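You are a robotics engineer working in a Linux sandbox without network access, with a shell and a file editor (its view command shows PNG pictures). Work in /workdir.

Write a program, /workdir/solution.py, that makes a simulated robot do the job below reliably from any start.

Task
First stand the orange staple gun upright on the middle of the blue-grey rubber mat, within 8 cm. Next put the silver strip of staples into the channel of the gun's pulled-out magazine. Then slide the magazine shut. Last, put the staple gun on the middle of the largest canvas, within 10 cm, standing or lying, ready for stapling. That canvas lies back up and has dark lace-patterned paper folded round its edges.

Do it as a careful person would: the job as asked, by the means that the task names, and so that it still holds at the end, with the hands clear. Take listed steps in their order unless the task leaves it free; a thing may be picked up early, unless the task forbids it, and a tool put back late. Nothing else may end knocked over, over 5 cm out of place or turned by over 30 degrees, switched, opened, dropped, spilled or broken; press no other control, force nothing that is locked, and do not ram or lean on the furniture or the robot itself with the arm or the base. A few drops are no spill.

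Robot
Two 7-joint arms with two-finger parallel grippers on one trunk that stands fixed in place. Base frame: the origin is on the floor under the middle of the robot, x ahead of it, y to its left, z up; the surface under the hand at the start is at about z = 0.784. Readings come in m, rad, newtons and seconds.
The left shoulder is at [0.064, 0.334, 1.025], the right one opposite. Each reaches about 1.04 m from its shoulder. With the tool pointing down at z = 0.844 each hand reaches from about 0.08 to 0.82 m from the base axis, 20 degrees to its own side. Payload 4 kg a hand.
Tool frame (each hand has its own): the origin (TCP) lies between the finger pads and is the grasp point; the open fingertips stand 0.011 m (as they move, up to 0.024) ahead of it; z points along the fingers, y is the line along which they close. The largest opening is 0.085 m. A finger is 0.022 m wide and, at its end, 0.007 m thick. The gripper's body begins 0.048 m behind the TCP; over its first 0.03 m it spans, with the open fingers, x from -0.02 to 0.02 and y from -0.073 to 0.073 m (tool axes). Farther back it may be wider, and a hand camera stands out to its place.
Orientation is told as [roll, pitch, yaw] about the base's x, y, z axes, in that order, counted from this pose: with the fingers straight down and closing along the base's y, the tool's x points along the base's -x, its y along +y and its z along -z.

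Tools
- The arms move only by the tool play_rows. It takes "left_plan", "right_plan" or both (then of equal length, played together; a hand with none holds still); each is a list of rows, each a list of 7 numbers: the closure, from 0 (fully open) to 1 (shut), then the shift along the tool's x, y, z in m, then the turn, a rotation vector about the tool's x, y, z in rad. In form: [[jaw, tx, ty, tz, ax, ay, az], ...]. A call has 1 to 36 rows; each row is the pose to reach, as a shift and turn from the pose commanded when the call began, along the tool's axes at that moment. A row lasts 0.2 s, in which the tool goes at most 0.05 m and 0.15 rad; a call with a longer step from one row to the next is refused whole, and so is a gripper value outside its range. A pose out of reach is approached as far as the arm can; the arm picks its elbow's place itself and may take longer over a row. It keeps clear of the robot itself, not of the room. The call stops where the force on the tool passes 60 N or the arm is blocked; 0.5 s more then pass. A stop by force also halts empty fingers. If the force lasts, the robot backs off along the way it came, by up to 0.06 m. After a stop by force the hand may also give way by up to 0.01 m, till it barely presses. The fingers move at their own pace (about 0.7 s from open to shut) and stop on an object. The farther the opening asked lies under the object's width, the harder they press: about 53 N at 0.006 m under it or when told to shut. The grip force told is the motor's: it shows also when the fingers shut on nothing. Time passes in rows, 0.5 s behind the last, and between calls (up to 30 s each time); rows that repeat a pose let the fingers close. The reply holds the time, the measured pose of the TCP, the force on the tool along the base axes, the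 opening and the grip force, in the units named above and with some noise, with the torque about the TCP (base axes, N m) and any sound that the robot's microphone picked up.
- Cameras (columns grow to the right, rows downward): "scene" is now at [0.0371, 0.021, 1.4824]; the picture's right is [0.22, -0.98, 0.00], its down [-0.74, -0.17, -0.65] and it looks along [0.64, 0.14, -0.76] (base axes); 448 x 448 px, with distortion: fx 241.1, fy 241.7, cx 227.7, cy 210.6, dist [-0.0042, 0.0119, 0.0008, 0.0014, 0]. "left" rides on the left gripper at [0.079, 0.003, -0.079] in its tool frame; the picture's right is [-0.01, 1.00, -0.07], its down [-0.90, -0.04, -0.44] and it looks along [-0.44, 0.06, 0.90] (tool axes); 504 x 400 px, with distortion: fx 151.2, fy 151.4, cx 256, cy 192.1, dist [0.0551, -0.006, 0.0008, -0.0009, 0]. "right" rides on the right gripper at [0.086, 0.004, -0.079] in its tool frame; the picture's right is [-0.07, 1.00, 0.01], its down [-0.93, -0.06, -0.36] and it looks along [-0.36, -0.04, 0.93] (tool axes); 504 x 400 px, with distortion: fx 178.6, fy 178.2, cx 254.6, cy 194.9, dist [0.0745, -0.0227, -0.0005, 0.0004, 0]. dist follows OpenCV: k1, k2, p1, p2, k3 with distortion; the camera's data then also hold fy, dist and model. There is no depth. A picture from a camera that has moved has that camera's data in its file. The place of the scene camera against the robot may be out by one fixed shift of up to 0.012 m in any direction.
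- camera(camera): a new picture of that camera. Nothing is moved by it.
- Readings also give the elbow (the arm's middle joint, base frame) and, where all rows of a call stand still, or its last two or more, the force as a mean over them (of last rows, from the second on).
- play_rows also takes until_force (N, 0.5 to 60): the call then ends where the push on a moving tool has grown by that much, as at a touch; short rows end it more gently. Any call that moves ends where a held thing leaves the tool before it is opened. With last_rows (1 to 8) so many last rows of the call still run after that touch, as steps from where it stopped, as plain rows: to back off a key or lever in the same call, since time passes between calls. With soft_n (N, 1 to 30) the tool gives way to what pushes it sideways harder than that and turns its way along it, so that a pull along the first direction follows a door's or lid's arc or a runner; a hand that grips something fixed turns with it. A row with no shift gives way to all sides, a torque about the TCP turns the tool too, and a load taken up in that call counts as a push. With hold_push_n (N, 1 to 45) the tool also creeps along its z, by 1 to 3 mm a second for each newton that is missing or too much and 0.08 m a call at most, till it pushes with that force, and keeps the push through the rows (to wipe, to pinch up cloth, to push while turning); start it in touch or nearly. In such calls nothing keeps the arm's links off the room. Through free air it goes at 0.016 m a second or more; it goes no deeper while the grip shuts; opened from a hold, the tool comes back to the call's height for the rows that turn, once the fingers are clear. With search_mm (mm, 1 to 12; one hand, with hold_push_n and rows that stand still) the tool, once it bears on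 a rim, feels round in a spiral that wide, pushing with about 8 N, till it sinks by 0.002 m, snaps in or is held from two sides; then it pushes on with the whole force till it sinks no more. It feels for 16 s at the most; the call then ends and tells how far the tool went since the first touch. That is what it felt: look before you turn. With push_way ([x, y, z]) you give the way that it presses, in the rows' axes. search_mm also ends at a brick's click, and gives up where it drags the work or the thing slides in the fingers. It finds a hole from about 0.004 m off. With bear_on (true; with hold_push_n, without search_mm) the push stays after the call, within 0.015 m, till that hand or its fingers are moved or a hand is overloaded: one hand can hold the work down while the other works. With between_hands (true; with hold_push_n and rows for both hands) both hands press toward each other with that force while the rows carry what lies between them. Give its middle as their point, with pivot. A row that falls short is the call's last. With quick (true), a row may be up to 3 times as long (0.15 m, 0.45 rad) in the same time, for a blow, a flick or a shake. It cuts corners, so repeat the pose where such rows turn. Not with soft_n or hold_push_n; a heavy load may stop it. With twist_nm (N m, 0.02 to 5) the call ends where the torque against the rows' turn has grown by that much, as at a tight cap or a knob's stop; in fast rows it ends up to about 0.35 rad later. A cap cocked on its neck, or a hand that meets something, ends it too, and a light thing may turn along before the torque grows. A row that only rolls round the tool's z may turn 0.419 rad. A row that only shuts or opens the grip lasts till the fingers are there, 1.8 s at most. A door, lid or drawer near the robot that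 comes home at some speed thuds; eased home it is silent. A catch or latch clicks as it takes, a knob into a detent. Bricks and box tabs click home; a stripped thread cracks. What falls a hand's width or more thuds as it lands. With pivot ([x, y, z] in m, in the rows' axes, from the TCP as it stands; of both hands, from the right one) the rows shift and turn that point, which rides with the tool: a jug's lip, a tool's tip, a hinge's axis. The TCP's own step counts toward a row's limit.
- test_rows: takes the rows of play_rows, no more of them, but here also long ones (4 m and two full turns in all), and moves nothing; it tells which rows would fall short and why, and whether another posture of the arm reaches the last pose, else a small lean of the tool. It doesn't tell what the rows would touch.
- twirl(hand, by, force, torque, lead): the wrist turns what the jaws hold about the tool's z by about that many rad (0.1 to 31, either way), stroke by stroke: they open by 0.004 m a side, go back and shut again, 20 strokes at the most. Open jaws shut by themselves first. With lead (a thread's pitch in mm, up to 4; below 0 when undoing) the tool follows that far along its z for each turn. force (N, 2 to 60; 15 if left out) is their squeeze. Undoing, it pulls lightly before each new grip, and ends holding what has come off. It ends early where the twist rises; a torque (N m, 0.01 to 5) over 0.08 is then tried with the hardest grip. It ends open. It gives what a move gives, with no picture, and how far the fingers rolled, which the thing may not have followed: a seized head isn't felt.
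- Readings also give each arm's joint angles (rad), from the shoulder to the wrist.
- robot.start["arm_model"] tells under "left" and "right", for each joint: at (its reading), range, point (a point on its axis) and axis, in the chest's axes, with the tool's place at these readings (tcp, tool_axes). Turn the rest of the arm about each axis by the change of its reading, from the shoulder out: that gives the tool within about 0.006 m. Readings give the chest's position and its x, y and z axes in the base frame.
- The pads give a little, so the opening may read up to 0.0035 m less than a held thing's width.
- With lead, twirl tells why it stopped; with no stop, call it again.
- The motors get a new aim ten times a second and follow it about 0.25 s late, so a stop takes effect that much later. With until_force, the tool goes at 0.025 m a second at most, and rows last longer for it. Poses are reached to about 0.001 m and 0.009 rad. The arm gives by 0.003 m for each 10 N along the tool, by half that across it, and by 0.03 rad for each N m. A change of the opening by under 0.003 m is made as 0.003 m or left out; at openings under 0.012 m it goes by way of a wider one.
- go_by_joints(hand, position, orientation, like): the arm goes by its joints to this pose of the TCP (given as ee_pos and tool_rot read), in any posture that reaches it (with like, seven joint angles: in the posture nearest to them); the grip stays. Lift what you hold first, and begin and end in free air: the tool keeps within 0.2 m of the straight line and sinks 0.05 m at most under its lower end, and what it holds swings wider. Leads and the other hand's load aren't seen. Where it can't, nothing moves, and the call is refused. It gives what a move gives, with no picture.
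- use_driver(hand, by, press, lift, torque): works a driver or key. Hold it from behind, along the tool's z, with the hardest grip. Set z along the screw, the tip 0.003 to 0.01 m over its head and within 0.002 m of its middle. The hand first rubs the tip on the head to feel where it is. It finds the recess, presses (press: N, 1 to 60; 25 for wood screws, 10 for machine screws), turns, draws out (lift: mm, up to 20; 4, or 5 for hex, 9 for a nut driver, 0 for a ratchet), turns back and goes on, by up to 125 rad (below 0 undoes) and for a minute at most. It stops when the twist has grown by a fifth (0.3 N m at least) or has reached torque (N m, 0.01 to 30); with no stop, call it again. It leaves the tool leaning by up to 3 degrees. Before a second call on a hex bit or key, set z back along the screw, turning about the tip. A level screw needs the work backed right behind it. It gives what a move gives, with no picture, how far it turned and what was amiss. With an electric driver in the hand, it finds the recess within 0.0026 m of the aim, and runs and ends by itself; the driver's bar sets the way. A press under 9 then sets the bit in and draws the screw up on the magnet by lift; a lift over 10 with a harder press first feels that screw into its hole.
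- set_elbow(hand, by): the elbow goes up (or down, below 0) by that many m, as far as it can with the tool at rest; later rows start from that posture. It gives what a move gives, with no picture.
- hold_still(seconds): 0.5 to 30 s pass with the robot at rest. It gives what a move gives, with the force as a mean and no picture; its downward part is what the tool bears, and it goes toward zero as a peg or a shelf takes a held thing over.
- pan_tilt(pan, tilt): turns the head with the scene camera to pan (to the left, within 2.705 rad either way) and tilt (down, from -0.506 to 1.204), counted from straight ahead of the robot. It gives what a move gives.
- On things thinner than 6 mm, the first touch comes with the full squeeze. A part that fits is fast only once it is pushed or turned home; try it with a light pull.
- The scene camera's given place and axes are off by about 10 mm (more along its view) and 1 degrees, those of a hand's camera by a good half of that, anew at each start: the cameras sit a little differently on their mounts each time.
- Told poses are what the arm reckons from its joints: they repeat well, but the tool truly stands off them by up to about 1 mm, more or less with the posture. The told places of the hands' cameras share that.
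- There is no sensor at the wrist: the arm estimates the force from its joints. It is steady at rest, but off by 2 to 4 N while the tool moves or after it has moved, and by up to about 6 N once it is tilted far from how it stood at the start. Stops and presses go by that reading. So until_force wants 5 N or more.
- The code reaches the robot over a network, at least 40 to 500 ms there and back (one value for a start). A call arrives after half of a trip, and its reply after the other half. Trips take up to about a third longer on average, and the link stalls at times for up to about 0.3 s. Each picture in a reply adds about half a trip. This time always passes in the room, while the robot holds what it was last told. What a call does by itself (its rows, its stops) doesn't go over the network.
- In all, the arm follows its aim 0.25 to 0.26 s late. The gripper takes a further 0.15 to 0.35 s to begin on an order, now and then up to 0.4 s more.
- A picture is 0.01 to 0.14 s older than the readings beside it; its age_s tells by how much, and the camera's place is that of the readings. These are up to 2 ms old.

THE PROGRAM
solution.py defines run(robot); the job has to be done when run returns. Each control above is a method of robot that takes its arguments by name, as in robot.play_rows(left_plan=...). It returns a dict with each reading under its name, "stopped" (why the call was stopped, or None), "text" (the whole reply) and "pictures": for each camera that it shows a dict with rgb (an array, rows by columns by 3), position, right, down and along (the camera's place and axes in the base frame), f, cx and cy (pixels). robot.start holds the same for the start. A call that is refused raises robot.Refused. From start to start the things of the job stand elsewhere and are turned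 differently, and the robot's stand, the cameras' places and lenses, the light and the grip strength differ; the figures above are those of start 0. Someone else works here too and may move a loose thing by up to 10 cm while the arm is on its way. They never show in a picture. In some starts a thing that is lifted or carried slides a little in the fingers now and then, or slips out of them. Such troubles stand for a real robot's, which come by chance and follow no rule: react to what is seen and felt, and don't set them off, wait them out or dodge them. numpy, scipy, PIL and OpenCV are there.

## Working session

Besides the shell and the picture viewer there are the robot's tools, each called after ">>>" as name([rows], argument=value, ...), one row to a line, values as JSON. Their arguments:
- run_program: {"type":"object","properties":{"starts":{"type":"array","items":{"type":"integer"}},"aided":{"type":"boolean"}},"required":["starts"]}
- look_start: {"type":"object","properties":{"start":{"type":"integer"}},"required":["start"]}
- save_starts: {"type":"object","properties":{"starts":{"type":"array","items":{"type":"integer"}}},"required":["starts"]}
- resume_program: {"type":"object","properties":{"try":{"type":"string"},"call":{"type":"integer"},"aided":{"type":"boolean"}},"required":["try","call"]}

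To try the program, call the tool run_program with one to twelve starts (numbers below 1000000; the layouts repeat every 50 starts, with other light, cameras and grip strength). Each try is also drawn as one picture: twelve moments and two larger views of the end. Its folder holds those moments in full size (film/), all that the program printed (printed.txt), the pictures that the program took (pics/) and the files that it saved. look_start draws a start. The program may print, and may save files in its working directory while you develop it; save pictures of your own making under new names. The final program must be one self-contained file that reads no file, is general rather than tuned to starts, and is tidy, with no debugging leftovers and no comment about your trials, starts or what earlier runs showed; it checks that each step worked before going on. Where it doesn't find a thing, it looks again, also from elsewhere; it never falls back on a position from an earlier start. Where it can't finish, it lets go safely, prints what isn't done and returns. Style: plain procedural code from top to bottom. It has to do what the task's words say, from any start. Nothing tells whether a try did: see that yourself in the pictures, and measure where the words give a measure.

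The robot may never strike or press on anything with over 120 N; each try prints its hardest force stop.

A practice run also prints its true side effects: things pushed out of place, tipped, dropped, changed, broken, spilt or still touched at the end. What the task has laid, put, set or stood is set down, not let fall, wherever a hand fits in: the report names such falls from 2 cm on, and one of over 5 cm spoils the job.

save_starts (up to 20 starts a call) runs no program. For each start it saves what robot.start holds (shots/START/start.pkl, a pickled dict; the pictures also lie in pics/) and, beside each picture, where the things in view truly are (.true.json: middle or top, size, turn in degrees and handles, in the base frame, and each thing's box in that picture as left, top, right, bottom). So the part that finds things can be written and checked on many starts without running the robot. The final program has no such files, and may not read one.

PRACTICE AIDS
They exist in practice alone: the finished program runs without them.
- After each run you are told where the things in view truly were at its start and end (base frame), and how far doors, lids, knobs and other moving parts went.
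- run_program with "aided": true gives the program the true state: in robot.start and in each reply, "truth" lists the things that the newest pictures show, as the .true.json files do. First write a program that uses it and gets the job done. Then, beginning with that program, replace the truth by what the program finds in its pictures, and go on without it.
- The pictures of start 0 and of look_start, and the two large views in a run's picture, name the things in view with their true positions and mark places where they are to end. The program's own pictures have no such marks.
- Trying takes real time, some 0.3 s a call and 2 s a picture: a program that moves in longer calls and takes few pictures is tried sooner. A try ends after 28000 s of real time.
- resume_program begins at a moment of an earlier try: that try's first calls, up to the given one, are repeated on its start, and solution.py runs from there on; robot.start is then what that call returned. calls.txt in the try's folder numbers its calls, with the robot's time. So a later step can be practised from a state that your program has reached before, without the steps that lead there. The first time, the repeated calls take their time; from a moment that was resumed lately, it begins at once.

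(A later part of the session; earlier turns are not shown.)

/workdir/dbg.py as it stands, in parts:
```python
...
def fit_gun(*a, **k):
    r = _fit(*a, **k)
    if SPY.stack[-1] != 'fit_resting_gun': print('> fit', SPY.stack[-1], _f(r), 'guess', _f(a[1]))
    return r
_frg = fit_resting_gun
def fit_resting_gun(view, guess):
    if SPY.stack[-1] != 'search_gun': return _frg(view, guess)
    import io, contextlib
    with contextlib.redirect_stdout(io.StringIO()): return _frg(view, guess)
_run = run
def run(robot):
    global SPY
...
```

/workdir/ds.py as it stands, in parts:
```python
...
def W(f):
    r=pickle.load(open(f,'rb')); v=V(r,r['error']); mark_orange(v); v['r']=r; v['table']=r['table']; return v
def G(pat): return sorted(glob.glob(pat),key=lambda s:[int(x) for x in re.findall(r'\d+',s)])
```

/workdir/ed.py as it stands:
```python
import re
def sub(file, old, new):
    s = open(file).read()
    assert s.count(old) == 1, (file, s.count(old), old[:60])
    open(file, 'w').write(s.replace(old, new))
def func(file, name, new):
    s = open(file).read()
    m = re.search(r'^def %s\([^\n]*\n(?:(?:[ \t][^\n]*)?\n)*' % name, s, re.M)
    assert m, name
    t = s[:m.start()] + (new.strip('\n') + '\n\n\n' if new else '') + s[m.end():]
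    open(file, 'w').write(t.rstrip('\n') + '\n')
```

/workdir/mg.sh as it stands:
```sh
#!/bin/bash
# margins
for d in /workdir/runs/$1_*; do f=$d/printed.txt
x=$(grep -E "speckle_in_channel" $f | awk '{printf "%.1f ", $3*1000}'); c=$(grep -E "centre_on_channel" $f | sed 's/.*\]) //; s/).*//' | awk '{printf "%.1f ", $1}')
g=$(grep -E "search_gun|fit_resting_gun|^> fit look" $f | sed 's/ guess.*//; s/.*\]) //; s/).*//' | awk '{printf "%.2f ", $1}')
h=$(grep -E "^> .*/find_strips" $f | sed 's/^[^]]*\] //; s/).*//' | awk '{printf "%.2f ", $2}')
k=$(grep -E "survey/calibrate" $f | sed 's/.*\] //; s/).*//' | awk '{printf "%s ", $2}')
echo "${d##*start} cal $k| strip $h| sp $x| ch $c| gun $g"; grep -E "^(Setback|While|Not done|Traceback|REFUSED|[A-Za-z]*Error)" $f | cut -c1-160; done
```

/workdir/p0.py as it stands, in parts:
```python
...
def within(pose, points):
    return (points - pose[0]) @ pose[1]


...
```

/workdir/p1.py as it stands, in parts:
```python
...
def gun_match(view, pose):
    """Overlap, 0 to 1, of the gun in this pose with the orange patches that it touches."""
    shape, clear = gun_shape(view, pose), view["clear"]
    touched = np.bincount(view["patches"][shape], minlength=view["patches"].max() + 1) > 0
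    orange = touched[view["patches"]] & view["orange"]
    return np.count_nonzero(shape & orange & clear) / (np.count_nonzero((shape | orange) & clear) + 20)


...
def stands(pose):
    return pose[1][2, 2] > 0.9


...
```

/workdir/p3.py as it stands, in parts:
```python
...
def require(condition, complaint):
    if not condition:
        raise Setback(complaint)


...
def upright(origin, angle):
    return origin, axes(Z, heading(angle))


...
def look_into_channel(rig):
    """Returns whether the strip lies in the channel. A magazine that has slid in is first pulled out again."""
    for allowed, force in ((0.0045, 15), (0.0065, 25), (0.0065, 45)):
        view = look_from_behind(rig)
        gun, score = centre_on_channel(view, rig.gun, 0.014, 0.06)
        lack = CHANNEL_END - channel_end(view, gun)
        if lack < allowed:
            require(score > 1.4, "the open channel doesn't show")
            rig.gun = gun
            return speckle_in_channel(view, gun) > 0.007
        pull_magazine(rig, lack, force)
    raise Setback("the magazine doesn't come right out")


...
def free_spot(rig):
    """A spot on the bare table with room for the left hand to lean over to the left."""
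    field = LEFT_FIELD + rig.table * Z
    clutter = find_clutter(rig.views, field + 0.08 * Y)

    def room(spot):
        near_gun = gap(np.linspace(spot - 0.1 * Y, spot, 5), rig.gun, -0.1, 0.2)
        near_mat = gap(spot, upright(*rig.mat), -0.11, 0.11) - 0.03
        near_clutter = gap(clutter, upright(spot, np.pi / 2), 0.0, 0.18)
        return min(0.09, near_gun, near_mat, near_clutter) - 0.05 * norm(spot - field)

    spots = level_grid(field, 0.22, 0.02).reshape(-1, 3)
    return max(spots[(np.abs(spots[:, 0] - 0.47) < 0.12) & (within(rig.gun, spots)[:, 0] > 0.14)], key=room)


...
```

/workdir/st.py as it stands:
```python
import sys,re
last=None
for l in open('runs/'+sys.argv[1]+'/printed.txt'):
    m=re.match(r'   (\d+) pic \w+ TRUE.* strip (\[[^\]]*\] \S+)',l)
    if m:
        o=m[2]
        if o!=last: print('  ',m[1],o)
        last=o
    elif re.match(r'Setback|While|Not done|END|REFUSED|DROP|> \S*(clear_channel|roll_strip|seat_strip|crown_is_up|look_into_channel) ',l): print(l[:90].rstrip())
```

```bash
cd /workdir && cat > /tmp/e.py <<'EOF'
from ed import sub
sub('p3.py','require(score > 1.4, "the open','require(score > 1.2, "the open')
sub('p1.py','''def fit_resting_gun(view, guess):
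    standing, lying = [0.05, 0.05, 0.002, 0.01, 0.01, 0.3], [0.05, 0.004, 0.05, 0.05, 0.5, 0.04]
    return fit_gun(view, guess, standing if stands(guess) else lying)
''','''def fit_resting_gun(view, guess):
    """Fits a gun that stays on the table. A guess that matches clearly better than the fit is kept."""
    standing, lying = [0.05, 0.05, 0.002, 0.01, 0.01, 0.3], [0.05, 0.004, 0.05, 0.05, 0.5, 0.04]
    fitted = fit_gun(view, guess, standing if stands(guess) else lying)
    return max(fitted, (guess, gun_match(view, guess) - 0.02), key=lambda fit: fit[1])
''')
EOF
PYTHONPATH=. python3 /tmp/e.py; mkdir -p old/v10 && cp p0.py p1.py p2.py p3.py old/v10/; ./build.sh dbg.py
```

```text
1423 solution.py
```

>>> run_program(starts=[34012,34113,34215,34317,34419,34520,34622,34727,34830,34933,35037,35139], aided=true)

```text
start 34012: the program ran to its end; ended at 344 s after 197 calls; force stops 0; side effects: none; picture: runs/065_start34012/film.png
truly, at the start (base frame, m): staple gun middle [0.491, -0.3, 0.796], turned -166.0 degrees; iron rest top [0.409, 0.108, 0.788], turned 73.0 degrees; strip of staples middle [0.467, 0.326, 0.786], turned -131.0 degrees; staple channel top [0.453, -0.148, 0.796], turned -166.0 degrees; staple magazine middle [0.459, -0.132, 0.796], slid to 0.095 (shut 0.0, open 0.095); large canvas middle [0.849, -0.058, 0.791], turned -116.0 degrees; silicone iron rest middle [0.409, 0.108, 0.785], turned 73.0 degrees; staple gun lever middle [0.568, -0.303, 0.796], turned to -0.0 degrees (shut 0.0, open 27.0); staple lifter middle [0.686, 0.398, 0.793], turned -16.0 degrees
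truly, at the end (base frame, m): staple gun middle [0.846, -0.065, 0.843], turned -71.0 degrees; iron rest top [0.408, 0.108, 0.788], turned 73.0 degrees; strip of staples middle [9.902, -32.254, -99.994], turned -179.0 degrees; staple channel top [0.895, -0.048, 0.787], turned -71.0 degrees; staple magazine middle [0.911, -0.043, 0.791], slid to 0.0 (shut 0.0, open 0.095); large canvas middle [0.849, -0.058, 0.791], turned -115.0 degrees; staple box middle [0.629, 0.506, 0.792], turned -137.0 degrees; staple lifter middle [0.686, 0.398, 0.793], turned -16.0 degrees; pine offcut middle [0.652, 0.64, 0.792], turned -6.0 degrees
truly, parts that move: staple magazine slides from 0 (shut) to 95 (open) mm: 95 at the start, 0 to 95 on the way, 0 at the end; staple gun lever turns from 0 (shut) to 27 (open) degrees: -0 at the start, -0 to -0 on the way, -0 at the end

start 34113: the program ran to its end; ended at 323 s after 205 calls; force stops 0; side effects: none; picture: runs/065_start34113/film.png
truly, at the start (base frame, m): staple gun middle [0.567, -0.165, 0.786], turned -155.0 degrees; iron rest top [0.46, 0.191, 0.777], turned -86.0 degrees; strip of staples middle [0.361, 0.325, 0.776], turned 125.0 degrees; staple channel top [0.501, -0.022, 0.786], turned -155.0 degrees; staple magazine middle [0.505, -0.005, 0.786], slid to 0.095 (shut 0.0, open 0.095); large canvas middle [0.814, 0.085, 0.78], turned -78.0 degrees; staple gun lever middle [0.643, -0.154, 0.785], turned to -0.0 degrees (shut 0.0, open 27.0); silicone iron rest middle [0.46, 0.191, 0.775], turned -86.0 degrees
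truly, at the end (base frame, m): staple gun middle [0.81, 0.08, 0.833], turned -36.0 degrees; iron rest top [0.459, 0.19, 0.777], turned -86.0 degrees; strip of staples middle [15.695, -29.843, -100.004], turned 179.0 degrees; staple channel top [0.839, 0.121, 0.777], turned -36.0 degrees; staple magazine middle [0.849, 0.135, 0.781], slid to 0.0 (shut 0.0, open 0.095); large canvas middle [0.814, 0.085, 0.78], turned -78.0 degrees; staple lifter middle [0.634, 0.555, 0.783], turned -6.0 degrees; staple box middle [0.568, 0.652, 0.782], turned -76.0 degrees; pine offcut middle [0.502, 0.79, 0.782], turned 31.0 degrees; silicone iron rest middle [0.459, 0.19, 0.775], turned -86.0 degrees
truly, parts that move: staple magazine slides from 0 (shut) to 95 (open) mm: 95 at the start, -0 to 95 on the way, 0 at the end; staple gun lever turns from 0 (shut) to 27 (open) degrees: -0 at the start, -0 to -0 on the way, -0 at the end

start 34215: the program ran to its end; ended at 328 s after 188 calls; force stops 0; side effects: none; picture: runs/065_start34215/film.png
truly, at the start (base frame, m): staple gun middle [0.493, -0.234, 0.788], turned -159.0 degrees; iron rest top [0.406, 0.082, 0.78], turned -75.0 degrees; strip of staples middle [0.423, 0.318, 0.778], turned -80.0 degrees; staple channel top [0.438, -0.087, 0.788], turned -159.0 degrees; staple magazine middle [0.442, -0.07, 0.788], slid to 0.095 (shut 0.0, open 0.095); large canvas middle [0.797, -0.016, 0.783], turned -12.0 degrees; staple gun lever middle [0.57, -0.228, 0.788], turned to -0.0 degrees (shut 0.0, open 27.0); silicone iron rest middle [0.406, 0.082, 0.777], turned -75.0 degrees; black lace paper middle [0.799, -0.014, 0.779], its own corners [[0.633, -0.137, 0.791], [0.917, -0.188, 0.796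], [0.979, 0.101, 0.774], [0.697, 0.161, 0.793]], 87% lying open
truly, at the end (base frame, m): staple gun middle [0.794, -0.021, 0.835], turned -56.0 degrees; iron rest top [0.406, 0.082, 0.78], turned -75.0 degrees; strip of staples middle [13.474, -30.912, -100.002], turned 0.0 degrees; staple channel top [0.836, 0.007, 0.779], turned -56.0 degrees; staple magazine middle [0.85, 0.017, 0.783], slid to 0.0 (shut 0.0, open 0.095); large canvas middle [0.797, -0.016, 0.783], turned -12.0 degrees; staple box middle [0.548, 0.571, 0.784], turned -104.0 degrees; staple lifter middle [0.605, 0.473, 0.785], turned 1.0 degrees; pine offcut middle [0.52, 0.747, 0.784], turned 7.0 degrees; small canvas middle [0.637, -0.644, 0.783], turned -86.0 degrees; sanding block middle [0.564, 0.821, 0.789], turned -5.0 degrees; teal dotted cotton middle [0.637, -0.645, 0.775], its own corners [[0.492, -0.516, 0.775], [0.508, -0.786, 0.775], [0.779, -0.771, 0.775], [0.763, -0.502, 0.775]], 100% lying open
truly, parts that move: staple magazine slides from 0 (shut) to 95 (open) mm: 95 at the start, 0 to 95 on the way, 0 at the end; staple gun lever turns from 0 (shut) to 27 (open) degrees: -0 at the start, -0 to -0 on the way, -0 at the end

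start 34317: the program ran to its end; ended at 405 s after 197 calls; force stops 0; side effects: none; picture: runs/065_start34317/film.png
truly, at the start (base frame, m): staple gun middle [0.526, -0.246, 0.796], turned 163.0 degrees; iron rest top [0.375, 0.029, 0.787], turned 32.0 degrees; strip of staples middle [0.679, 0.244, 0.785], turned 94.0 degrees; staple channel top [0.472, -0.099, 0.799], turned 163.0 degrees; staple magazine middle [0.477, -0.083, 0.799], slid to 0.0949 (shut 0.0, open 0.095); large canvas middle [0.847, -0.08, 0.79], turned 177.0 degrees; silicone iron rest middle [0.375, 0.029, 0.784], turned 32.0 degrees; staple gun lever middle [0.602, -0.242, 0.794], turned to -0.0 degrees (shut 0.0, open 27.0)
truly, at the end (base frame, m): staple gun middle [0.834, -0.089, 0.842], turned -47.0 degrees; iron rest top [0.372, 0.025, 0.787], turned 30.0 degrees; strip of staples middle [13.064, -31.107, -99.995], turned 180.0 degrees; staple channel top [0.872, -0.054, 0.786], turned -47.0 degrees; staple magazine middle [0.884, -0.043, 0.791], slid to 0.0 (shut 0.0, open 0.095); large canvas middle [0.847, -0.08, 0.79], turned 177.0 degrees; staple box middle [0.591, 0.556, 0.791], turned -117.0 degrees; staple lifter middle [0.646, 0.462, 0.793], turned -2.0 degrees; pine offcut middle [0.594, 0.727, 0.791], turned -19.0 degrees; silicone iron rest middle [0.372, 0.025, 0.784], turned 30.0 degrees
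truly, parts that move: staple magazine slides from 0 (shut) to 95 (open) mm: 94.9 at the start, 0 to 94.9 on the way, 0 at the end; staple gun lever turns from 0 (shut) to 27 (open) degrees: -0 at the start, -0 to -0 on the way, -0 at the end

start 34419: the program ran to its end; ended at 391 s after 187 calls; force stops 0; side effects: none; picture: runs/065_start34419/film.png
truly, at the start (base frame, m): staple gun middle [0.476, -0.217, 0.791], turned 165.0 degrees; iron rest top [0.456, 0.073, 0.781], turned -14.0 degrees; strip of staples middle [0.303, 0.129, 0.78], turned -153.0 degrees; staple channel top [0.42, -0.072, 0.794], turned 165.0 degrees; staple magazine middle [0.424, -0.055, 0.794], slid to 0.0949 (shut 0.0, open 0.095); large canvas middle [0.795, 0.039, 0.784], turned 76.0 degrees; silicone iron rest middle [0.456, 0.073, 0.779], turned -14.0 degrees; staple gun lever middle [0.553, -0.211, 0.789], turned to -0.0 degrees (shut 0.0, open 27.0)
truly, at the end (base frame, m): staple gun middle [0.786, 0.047, 0.837], turned -63.0 degrees; iron rest top [0.456, 0.073, 0.781], turned -14.0 degrees; strip of staples middle [13.741, -30.773, -100.0], turned 180.0 degrees; staple channel top [0.832, 0.071, 0.78], turned -63.0 degrees; staple magazine middle [0.847, 0.079, 0.785], slid to 0.0 (shut 0.0, open 0.095); large canvas middle [0.795, 0.039, 0.784], turned 76.0 degrees; staple lifter middle [0.581, 0.498, 0.787], turned -6.0 degrees; staple box middle [0.525, 0.597, 0.786], turned -89.0 degrees; pine offcut middle [0.49, 0.729, 0.786], turned 37.0 degrees; small canvas middle [0.622, -0.627, 0.784], turned -86.0 degrees; teal dotted cotton middle [0.623, -0.627, 0.776], its own corners [[0.476, -0.5, 0.776], [0.495, -0.77, 0.776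], [0.765, -0.753, 0.776], [0.747, -0.483, 0.777]], 100% lying open; sanding block middle [0.536, 0.838, 0.791], turned -5.0 degrees
truly, parts that move: staple magazine slides from 0 (shut) to 95 (open) mm: 94.9 at the start, -0 to 94.9 on the way, 0 at the end; staple gun lever turns from 0 (shut) to 27 (open) degrees: -0 at the start, -0 to -0 on the way, -0 at the end

start 34520: the program ran to its end; ended at 325 s after 190 calls; force stops 0; side effects: none; picture: runs/065_start34520/film.png
truly, at the start (base frame, m): staple gun middle [0.514, -0.282, 0.797], turned 160.0 degrees; iron rest top [0.396, -0.034, 0.787], turned 76.0 degrees; strip of staples middle [0.413, 0.287, 0.786], turned -170.0 degrees; staple channel top [0.469, -0.132, 0.8], turned 160.0 degrees; staple magazine middle [0.475, -0.116, 0.8], slid to 0.095 (shut 0.0, open 0.095); large canvas middle [0.845, -0.04, 0.79], turned 92.0 degrees; silicone iron rest middle [0.396, -0.034, 0.785], turned 76.0 degrees; staple gun lever middle [0.591, -0.282, 0.795], turned to -0.0 degrees (shut 0.0, open 27.0)
truly, at the end (base frame, m): staple gun middle [0.834, -0.037, 0.843], turned -43.0 degrees; iron rest top [0.396, -0.034, 0.787], turned 76.0 degrees; strip of staples middle [11.284, -31.804, -99.994], turned 178.0 degrees; staple channel top [0.869, 0.0, 0.786], turned -43.0 degrees; staple magazine middle [0.881, 0.013, 0.791], slid to 0.0 (shut 0.0, open 0.095); large canvas middle [0.845, -0.04, 0.79], turned 92.0 degrees; pine offcut middle [0.577, 0.684, 0.792], turned -45.0 degrees; staple box middle [0.624, 0.522, 0.792], turned -61.0 degrees; silicone iron rest middle [0.396, -0.034, 0.785], turned 76.0 degrees; staple lifter middle [0.675, 0.423,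 0.793], turned -10.0 degrees
truly, parts that move: staple magazine slides from 0 (shut) to 95 (open) mm: 95 at the start, 0 to 95 on the way, 0 at the end; staple gun lever turns from 0 (shut) to 27 (open) degrees: -0 at the start, -0 to -0 on the way, -0 at the end

start 34622: the program ran to its end; ended at 405 s after 244 calls; force stops 0; side effects: none; picture: runs/065_start34622/film.png
truly, at the start (base frame, m): staple gun middle [0.534, -0.255, 0.787], turned 165.0 degrees; iron rest top [0.51, 0.105, 0.778], turned 147.0 degrees; strip of staples middle [0.288, 0.398, 0.776], turned 25.0 degrees; staple channel top [0.477, -0.109, 0.79], turned 165.0 degrees; staple magazine middle [0.481, -0.092, 0.79], slid to 0.0949 (shut 0.0, open 0.095); large canvas middle [0.877, 0.021, 0.781], turned -105.0 degrees; staple gun lever middle [0.611, -0.248, 0.785], turned to -0.0 degrees (shut 0.0, open 27.0); silicone iron rest middle [0.51, 0.105, 0.775], turned 147.0 degrees
truly, at the end (base frame, m): staple gun middle [0.877, 0.014, 0.833], turned -57.0 degrees; iron rest top [0.509, 0.105, 0.778], turned 147.0 degrees; strip of staples middle [13.972, -30.735, -100.004], turned 4.0 degrees; staple channel top [0.92, 0.042, 0.777], turned -57.0 degrees; staple magazine middle [0.934, 0.051, 0.781], slid to 0.0 (shut 0.0, open 0.095); large canvas middle [0.877, 0.021, 0.781], turned -105.0 degrees; staple box middle [0.575, 0.565, 0.782], turned -64.0 degrees; staple lifter middle [0.64, 0.458, 0.783], turned -15.0 degrees; pine offcut middle [0.517, 0.721, 0.782], turned 3.0 degrees; sanding block middle [0.588, 0.801, 0.787], turned -4.0 degrees
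truly, parts that move: staple magazine slides from 0 (shut) to 95 (open) mm: 94.9 at the start, 0 to 95 on the way, 0 at the end; staple gun lever turns from 0 (shut) to 27 (open) degrees: -0 at the start, -0 to -0 on the way, -0 at the end

start 34727: the program ran to its end; ended at 331 s after 190 calls; force stops 0; side effects: none; picture: runs/065_start34727/film.png
truly, at the start (base frame, m): staple gun middle [0.517, -0.251, 0.801], turned 169.0 degrees; iron rest top [0.428, 0.03, 0.792], turned -29.0 degrees; strip of staples middle [0.291, 0.224, 0.79], turned -105.0 degrees; staple channel top [0.45, -0.11, 0.804], turned 169.0 degrees; staple magazine middle [0.454, -0.093, 0.804], slid to 0.0948 (shut 0.0, open 0.095); large canvas middle [0.809, 0.048, 0.795], turned 30.0 degrees; silicone iron rest middle [0.428, 0.03, 0.789], turned -29.0 degrees; staple gun lever middle [0.593, -0.24, 0.799], turned to -0.0 degrees (shut 0.0, open 27.0)
truly, at the end (base frame, m): staple gun middle [0.805, 0.052, 0.847], turned -38.0 degrees; iron rest top [0.428, 0.03, 0.792], turned -29.0 degrees; strip of staples middle [15.878, -29.81, -99.99], turned 0.0 degrees; staple channel top [0.836, 0.093, 0.791], turned -38.0 degrees; staple magazine middle [0.846, 0.106, 0.795], slid to 0.0 (shut 0.0, open 0.095); large canvas middle [0.809, 0.048, 0.795], turned 30.0 degrees; staple box middle [0.512, 0.563, 0.796], turned -88.0 degrees; staple lifter middle [0.573, 0.475, 0.797], turned -9.0 degrees; pine offcut middle [0.473, 0.689, 0.796], turned -18.0 degrees; sanding block middle [0.504, 0.805, 0.801], turned -1.0 degrees; silicone iron rest middle [0.428, 0.03, 0.789], turned -29.0 degrees
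truly, parts that move: staple magazine slides from 0 (shut) to 95 (open) mm: 94.8 at the start, -0 to 94.8 on the way, 0 at the end; staple gun lever turns from 0 (shut) to 27 (open) degrees: -0 at the start, -0 to -0 on the way, -0 at the end

start 34830: the program ran to its end; ended at 481 s after 226 calls; force stops 0; side effects: none; picture: runs/065_start34830/film.png
truly, at the start (base frame, m): staple gun middle [0.514, -0.336, 0.791], turned 160.0 degrees; iron rest top [0.489, -0.039, 0.782], turned 51.0 degrees; strip of staples middle [0.487, 0.338, 0.78], turned -45.0 degrees; staple channel top [0.47, -0.186, 0.794], turned 160.0 degrees; staple magazine middle [0.476, -0.169, 0.794], slid to 0.0948 (shut 0.0, open 0.095); large canvas middle [0.872, -0.086, 0.785], turned 79.0 degrees; staple gun lever middle [0.591, -0.336, 0.789], turned to -0.0 degrees (shut 0.0, open 27.0); silicone iron rest middle [0.489, -0.039, 0.779], turned 51.0 degrees; claw hammer middle [0.738, 0.245, 0.791], turned -5.0 degrees; staple lifter middle [0.685, 0.364, 0.787], turned -19.0 degrees
truly, at the end (base frame, m): staple gun middle [0.863, -0.079, 0.837], turned -57.0 degrees; iron rest top [0.489, -0.039, 0.782], turned 51.0 degrees; strip of staples middle [11.159, -31.9, -100.0], turned 0.0 degrees; staple channel top [0.906, -0.052, 0.781], turned -57.0 degrees; staple magazine middle [0.92, -0.042, 0.785], slid to 0.0 (shut 0.0, open 0.095); large canvas middle [0.872, -0.086, 0.785], turned 79.0 degrees; staple box middle [0.618, 0.469, 0.786], turned -88.0 degrees; pine offcut middle [0.619, 0.603, 0.786], turned 1.0 degrees; silicone iron rest middle [0.489, -0.039, 0.779], turned 51.0 degrees; staple lifter middle [0.685, 0.364, 0.787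], turned -19.0 degrees; sanding block middle [0.663, 0.711, 0.791], turned -10.0 degrees
truly, parts that move: staple magazine slides from 0 (shut) to 95 (open) mm: 94.8 at the start, -0 to 95 on the way, 0 at the end; staple gun lever turns from 0 (shut) to 27 (open) degrees: -0 at the start, -0 to -0 on the way, -0 at the end

start 34933: the program ran to its end; ended at 325 s after 189 calls; force stops 0; side effects: none; picture: runs/065_start34933/film.png
truly, at the start (base frame, m): staple gun middle [0.568, -0.234, 0.786], turned 170.0 degrees; iron rest top [0.475, 0.029, 0.777], turned 79.0 degrees; strip of staples middle [0.406, 0.215, 0.775], turned -14.0 degrees; staple channel top [0.499, -0.094, 0.789], turned 170.0 degrees; staple magazine middle [0.502, -0.077, 0.789], slid to 0.0949 (shut 0.0, open 0.095); large canvas middle [0.933, 0.084, 0.78], turned 105.0 degrees; silicone iron rest middle [0.475, 0.029, 0.774], turned 79.0 degrees; staple gun lever middle [0.644, -0.221, 0.784], turned to -0.0 degrees (shut 0.0, open 27.0)
truly, at the end (base frame, m): staple gun middle [0.922, 0.086, 0.832], turned -39.0 degrees; iron rest top [0.475, 0.029, 0.777], turned 79.0 degrees; strip of staples middle [16.52, -29.477, -100.005], turned 0.0 degrees; staple channel top [0.954, 0.126, 0.776], turned -39.0 degrees; staple magazine middle [0.965, 0.139, 0.78], slid to 0.0 (shut 0.0, open 0.095); large canvas middle [0.933, 0.084, 0.78], turned 105.0 degrees; staple box middle [0.541, 0.574, 0.781], turned -66.0 degrees; staple lifter middle [0.61, 0.485, 0.782], turned 10.0 degrees; pine offcut middle [0.487, 0.711, 0.781], turned -32.0 degrees; silicone iron rest middle [0.475, 0.029, 0.774], turned 79.0 degrees
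truly, parts that move: staple magazine slides from 0 (shut) to 95 (open) mm: 94.9 at the start, -0 to 94.9 on the way, 0 at the end; staple gun lever turns from 0 (shut) to 27 (open) degrees: -0 at the start, -0 to -0 on the way, -0 at the end

start 35037: the program ran to its end; ended at 743 s after 552 calls; force stops 0; side effects: none; picture: runs/065_start35037/film.png
truly, at the start (base frame, m): staple gun middle [0.541, -0.217, 0.802], turned 171.0 degrees; iron rest top [0.415, 0.125, 0.792], turned -1.0 degrees; strip of staples middle [0.578, 0.136, 0.791], turned 87.0 degrees; staple channel top [0.469, -0.078, 0.805], turned 171.0 degrees; staple magazine middle [0.471, -0.061, 0.805], slid to 0.0949 (shut 0.0, open 0.095); large canvas middle [0.799, -0.032, 0.795], turned -176.0 degrees; silicone iron rest middle [0.415, 0.125, 0.79], turned -1.0 degrees; staple gun lever middle [0.617, -0.202, 0.799], turned to -0.0 degrees (shut 0.0, open 27.0)
truly, at the end (base frame, m): staple gun middle [0.79, -0.039, 0.847], turned -42.0 degrees; iron rest top [0.415, 0.125, 0.792], turned -1.0 degrees; strip of staples middle [17.042, -29.153, -99.989], turned 179.0 degrees; staple channel top [0.824, -0.001, 0.791], turned -42.0 degrees; staple magazine middle [0.836, 0.011, 0.796], slid to 0.0 (shut 0.0, open 0.095); large canvas middle [0.799, -0.032, 0.795], turned -176.0 degrees; staple box middle [0.496, 0.594, 0.797], turned -68.0 degrees; staple lifter middle [0.567, 0.506, 0.798], turned 0.0 degrees; pine offcut middle [0.48, 0.758, 0.797], turned -12.0 degrees; sanding block middle [0.486, 0.839, 0.802], turned 1.0 degrees; pencil middle [0.714, 0.558, 0.79], turned 11.0 degrees
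truly, parts that move: staple magazine slides from 0 (shut) to 95 (open) mm: 94.9 at the start, 0 to 94.9 on the way, 0 at the end; staple gun lever turns from 0 (shut) to 27 (open) degrees: -0 at the start, -0 to -0 on the way, -0 at the end

start 35139: the program ran to its end; ended at 564 s after 301 calls; force stops 0; side effects: none; picture: runs/065_start35139/film.png
truly, at the start (base frame, m): staple gun middle [0.585, -0.347, 0.792], turned -153.0 degrees; iron rest top [0.405, -0.041, 0.783], turned -175.0 degrees; strip of staples middle [0.322, 0.334, 0.782], turned 149.0 degrees; staple channel top [0.514, -0.208, 0.792], turned -153.0 degrees; staple magazine middle [0.517, -0.19, 0.792], slid to 0.095 (shut 0.0, open 0.095); large canvas middle [0.872, 0.028, 0.786], turned -163.0 degrees; silicone iron rest middle [0.405, -0.041, 0.781], turned -175.0 degrees; staple lifter middle [0.618, 0.376, 0.789], turned 0.0 degrees; staple gun lever middle [0.661, -0.333, 0.792], turned to -0.0 degrees (shut 0.0, open 27.0)
truly, at the end (base frame, m): staple gun middle [0.861, 0.02, 0.839], turned -41.0 degrees; iron rest top [0.405, -0.041, 0.783], turned -175.0 degrees; strip of staples middle [16.887, -29.397, -99.998], turned 179.0 degrees; staple channel top [0.895, 0.058, 0.783], turned -41.0 degrees; staple magazine middle [0.906, 0.071, 0.787], slid to 0.0 (shut 0.0, open 0.095); large canvas middle [0.872, 0.028, 0.786], turned -163.0 degrees; pine offcut middle [0.537, 0.592, 0.788], turned 43.0 degrees; staple box middle [0.555, 0.456, 0.788], turned -103.0 degrees; sanding block middle [0.539, 0.709, 0.793], turned 1.0 degrees; staple lifter middle [0.618, 0.376, 0.789], turned 0.0 degrees; silicone iron rest middle [0.405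, -0.041, 0.781], turned -175.0 degrees
truly, parts that move: staple magazine slides from 0 (shut) to 95 (open) mm: 95 at the start, -0 to 95 on the way, 0 at the end; staple gun lever turns from 0 (shut) to 27 (open) degrees: -0 at the start, -0 to -0 on the way, -0 at the end
```

```bash
cd /workdir && ./mg.sh 065
```

```text
34012 cal 945 624 | strip 1.44 1.70 1.53 | sp 1.0 24.9 | ch 2.5 2.1 2.5 | gun 0.89 0.21 0.93 0.95 0.87 0.80 0.94 0.84 0.95 0.94 0.85 0.93 0.90 
Setback while standing the gun on the mat: the gun is no longer where it was seen
34113 cal 1001 924 | strip 1.13 1.08 1.33 | sp 1.4 16.3 | ch 2.0 1.8 1.9 2.0 | gun 0.92 0.96 0.96 0.92 0.81 0.96 0.80 0.93 0.93 0.92 0.93 0.92 
34215 cal 812 811 | strip 0.95 0.83 1.27 | sp 1.5 23.3 | ch 2.4 2.1 2.3 | gun 0.93 0.96 0.88 0.85 0.96 0.82 0.96 0.94 0.89 0.91 0.84 
34317 cal 1179 339 | strip 0.77 1.09 1.12 | sp 1.7 17.6 | ch 2.3 2.0 2.2 | gun 0.90 0.95 0.95 0.92 0.78 0.94 0.79 0.96 0.94 0.94 0.92 0.88 0.83 
34419 cal 922 846 | strip 0.93 1.66 1.34 | sp 1.7 19.4 | ch 2.1 1.7 2.0 | gun 0.91 0.96 0.91 0.79 0.96 0.80 0.95 0.93 0.89 0.93 0.92 0.89 
34520 cal 1162 629 | strip 1.04 1.06 1.07 | sp 1.3 25.0 | ch 2.5 1.9 2.5 | gun 0.93 0.96 0.90 0.82 0.93 0.81 0.96 0.95 0.90 0.94 0.93 
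34622 cal 746 865 | strip 1.01 1.31 1.20 | sp 1.4 30.3 | ch 1.5 2.7 2.3 2.7 | gun 0.90 0.96 0.96 0.91 0.40 0.93 0.96 0.85 0.82 0.97 0.94 0.93 0.83 0.95 0.85 0.95 0.95 0.84 0.93 0.85 
Setback while standing the gun on the mat: the right hand lost its hold
Setback while standing the gun on the mat: the gun is no longer where it was seen
34727 cal 1077 631 | strip 1.09 1.08 1.24 | sp 1.8 20.7 | ch 2.3 2.0 2.2 | gun 0.85 0.95 0.96 0.88 0.82 0.95 0.81 0.96 0.92 0.88 0.91 0.87 
34830 cal 1344 485 | strip 1.40 1.15 1.40 | sp 1.1 13.7 | ch 0.7 2.1 1.8 2.0 | gun 0.92 0.40 0.94 0.96 0.89 0.78 0.96 0.95 0.92 0.78 0.96 0.81 0.96 0.94 0.88 0.90 0.88 
Setback while standing the gun on the mat: the gun is no longer where it was seen
34933 cal 964 681 | strip 1.06 1.28 1.66 | sp 0.7 23.0 | ch 2.5 2.2 2.4 | gun 0.86 0.96 0.96 0.92 0.85 0.94 0.84 0.94 0.95 0.90 0.93 0.90 
35037 cal 560 483 | strip 0.45 1.18 0.12 0.83 0.68 0.87 0.78 0.74 1.10 0.95 0.85 0.88 0.54 0.75 0.72 0.82 0.69 0.68 1.14 1.12 1.07 1.08 | sp 2.3 2.4 2.2 17.2 | ch 2.2 2.2 2.2 2.0 2.2 | gun 0.91 0.96 0.96 0.92 0.84 0.95 0.93 0.84 0.95 0.92 0.86 0.95 0.82 0.95 0.96 0.92 0.93 0.85 
Setback while loading the strip: the left hand lost its hold
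Setback while loading the strip: the left hand shut on nothing
35139 cal 1052 704 | strip 1.37 1.17 1.41 0.17 1.06 1.08 1.31 1.15 1.31 | sp 1.1 1.3 18.4 | ch 2.0 2.1 1.7 1.9 | gun 0.82 0.96 0.87 0.79 0.95 0.87 0.84 0.95 0.81 0.94 0.94 0.88 0.91 0.90 
Setback while loading the strip: the left hand lost its hold
```

```bash
cd /workdir && python3 st.py 065_start35037; echo; grep -B22 "shut on nothing" runs/065_start35037/printed.txt | grep -v " pic " | cut -c1-100; echo; grep " pic " runs/065_start34317/printed.txt | sed 's/TRUE.*silic/silic/; s/large.*//' | awk '/silic/{k=$5 $6 $7 $8; if(k!=l)print; l=k}'
```

```text
   5 [0.578, 0.136, 0.791] 87.0/0
> do_job/look_into_channel False 0.5s
   97 [0.639, 0.193, 0.791] 88.0/0
> take_strip/crown_is_up True 0.0s
   157 [0.64, 0.193, 0.791] 90.0/0
Setback while loading the strip: the left hand lost its hold
> do_job/look_into_channel False 0.6s
> take_strip/crown_is_up False 0.0s
   233 [0.481, 0.338, 0.791] -64.0/180
Setback while loading the strip: the left hand shut on nothing
   276 [0.385, 0.473, 0.791] -87.0/180
> do_job/look_into_channel False 0.6s
> take_strip/crown_is_up False 0.0s
   324 [0.385, 0.471, 0.791] -88.0/180
> do_job/roll_strip None 0.1s
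   369 [0.359, 0.473, 0.792] 91.0/90
> do_job/roll_strip None 0.1s
   414 [0.361, 0.475, 0.791] 89.0/0
> take_strip/crown_is_up True 0.0s
   451 [0.361, 0.474, 0.791] 90.0/0
   479 [0.415, 0.246, 0.832] 180.0/0
> do_job/seat_strip None 0.1s
   493 [0.415, 0.246, 0.8] 179.0/0
> do_job/look_into_channel True 0.5s
   520 [17.042, -29.153, -99.989] 179.0/0
END t 743.4 calls 552

   251 play_r L t327 [0.4919, 0.3423, 0.8147] F[1.7, -0.4, 0.0] o0.0274/0 q[ 0.12  0.6   0.22  1.88 
   252 play_r L t328 [0.4913, 0.3416, 0.8143] F[2.6, -0.3, -0.6] o0.0274/0 q[ 0.11  0.61  0.21  1.87
   253 play_r L t329 [0.4913, 0.3426, 0.8146] F[1.1, -1.1, 0.3] o0.0274/0 q[ 0.12  0.6   0.22  1.88 
   254 play_r L t330 [0.4912, 0.3428, 0.8146] F[-0.4, 1.1, 0.1] o0.0274/0 q[ 0.11  0.6   0.21  1.88 
   255 play_r L t331 [0.491, 0.3418, 0.8146] F[-0.3, 2.0, 0.5] o0.0112/52 q[ 0.11  0.6   0.21  1.88 
   256 play_r L t331 [0.491, 0.3418, 0.8146] F[-0.3, 1.9, 0.5] o0.0112/52 q[ 0.11  0.6   0.21  1.88 
   257 play_r L t333 [0.4915, 0.3419, 0.8546] F[-0.6, 0.4, -3.6] o0.0112/52 q[ 0.13  0.53  0.23  1.8
> do_job/take_strip False 11.5s
> lay_strip_aside/free_spot [0.36   0.47   0.7874] 0.1s
   258 play_r L t335 [0.3644, 0.4698, 0.8555] F[2.3, 0.1, 1.3] o0.0112/51 q[-0.32  0.36  0.13  2.15 
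   259 play_r L t338 [0.365, 0.4686, 0.8171] F[0.2, 0.2, 0.6] o0.0112/52 q[-0.34  0.45  0.11  2.19 -
   260 play_r L t339 [0.3651, 0.469, 0.8171] F[-0.3, 1.0, 2.1] o0.0112/52 q[-0.34  0.46  0.11  2.19 
   261 play_r L t341 [0.3651, 0.469, 0.8171] F[-0.1, 1.0, 1.1] o0.0259/0 q[-0.34  0.46  0.11  2.19 -
   262 play_r L t342 [0.3648, 0.4691, 0.8771] F[2.4, 1.4, -1.8] o0.0259/0 q[-0.32  0.31  0.14  2.12 
> roll_strip/lay_strip_aside [0.3601 0.469  0.7891] 0.1s
   263 play_r L t346 [0.3606, 0.4587, 0.8478] F[1.1, 1.3, -1.7] o0.0806/0 q[-0.17  0.36 -0.05  2.27 
   264 play_r L t347 [0.359, 0.4589, 0.8116] F[-0.8, 1.0, -0.7] o0.0806/0 q[-0.11  0.46  0.03  2.31 
   265 play_r L t348 [0.3608, 0.459, 0.8118] F[1.2, 0.1, 1.9] o0.0806/0 q[-0.12  0.46  0.02  2.3   0
   266 play_r L t349 [0.3604, 0.4593, 0.8122] F[0.8, -0.8, 0.5] o0.0806/0 q[-0.1   0.46  0.03  2.3  
   267 play_r L t349 [0.3604, 0.4593, 0.812] F[0.9, -0.8, 0.6] o0.0806/0 q[-0.1   0.47  0.03  2.3   
   268 play_r L t350 [0.3598, 0.4591, 0.8123] F[-1.5, -0.7, 0.7] o0.0806/0 q[-0.11  0.46  0.04  2.31
   269 play_r L t353 [0.3592, 0.4588, 0.817] F[-1.7, -2.3, 8.6] o0.0000/42 q[-0.12  0.45  0.02  2.31
Setback while loading the strip: the left hand shut on nothing

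   5 pic left silic [0.375, 0.029, 0.784] 32.0/0 
   165 pic right silic [0.371, 0.026, 0.784] 30.0/0 
   196 pic right silic [0.372, 0.025, 0.784] 30.0/0 
```

```bash
cd /workdir && cat > /tmp/e.py <<'EOF'
from ed import sub
sub('p3.py','''        return min(0.09, near_gun, near_mat, near_clutter) - 0.05 * norm(spot - field)
''','''        behind_gun = within(rig.gun, spot)[0] > 0.14
        return behind_gun, min(0.09, near_gun, near_mat, near_clutter) - 0.05 * norm(spot - field)
''')
sub('p3.py','''spots[(np.abs(spots[:, 0] - 0.47) < 0.12) & (within(rig.gun, spots)[:, 0] > 0.14)]''','''spots[np.abs(spots[:, 0] - 0.47) < 0.12]''')
EOF
PYTHONPATH=. python3 /tmp/e.py; mkdir -p old/v11 && cp p0.py p1.py p2.py p3.py old/v11/; ./build.sh; python3 - <<'EOF'
from ds import W,G
import solution as s, numpy as np
vs=[W(f) for f in G('runs/065_start35037/s*_survey.pkl')]
rig=s.SimpleNamespace(table=0.7874,views=vs,gun=s.upright(np.array([0.415,0.1,0.793]),1.57),mat=(np.array([0.415,0.125,0.793]),1.57))
print(s.free_spot(rig)); rig.gun=s.upright(np.array([0.415,0.4,0.793]),1.57); print(s.free_spot(rig))
EOF
tail -20 solution.py; md5sum solution.py
```

```text
1356 solution.py
[0.36   0.47   0.7874]
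[0.54   0.11   0.7874]
    rig.done = 3
    put_gun_on_canvas(rig)


def run(robot):
    rig = SimpleNamespace(robot=robot, now=robot.start, table=0.784, jaw={"left": 0.0, "right": 0.0},
                          trail={"left": [], "right": []}, error=dict.fromkeys(HOME, np.zeros(6)),
                          views=[], strip=None, mat=None, canvas=None, gun=None, grip=None,
                          face_in_doubt=False, cramped=False, shut=False, done=0)
    for _ in range(14):
        try:
            return do_job(rig)
        except (Setback, robot.Refused) as why:
            print(f"Setback while {STEPS[rig.done]}: {why}")
        for side in ("left", "right", "left", "right"):
            try:
                let_go(rig, side)
            except (Setback, robot.Refused) as why:
                print(f"While taking the {side} hand away: {why}")
    print("Not done: " + ", ".join(STEPS[rig.done:]))
bf637ad4ab3fed8ae368a2d6e8cd7e23  solution.py
```

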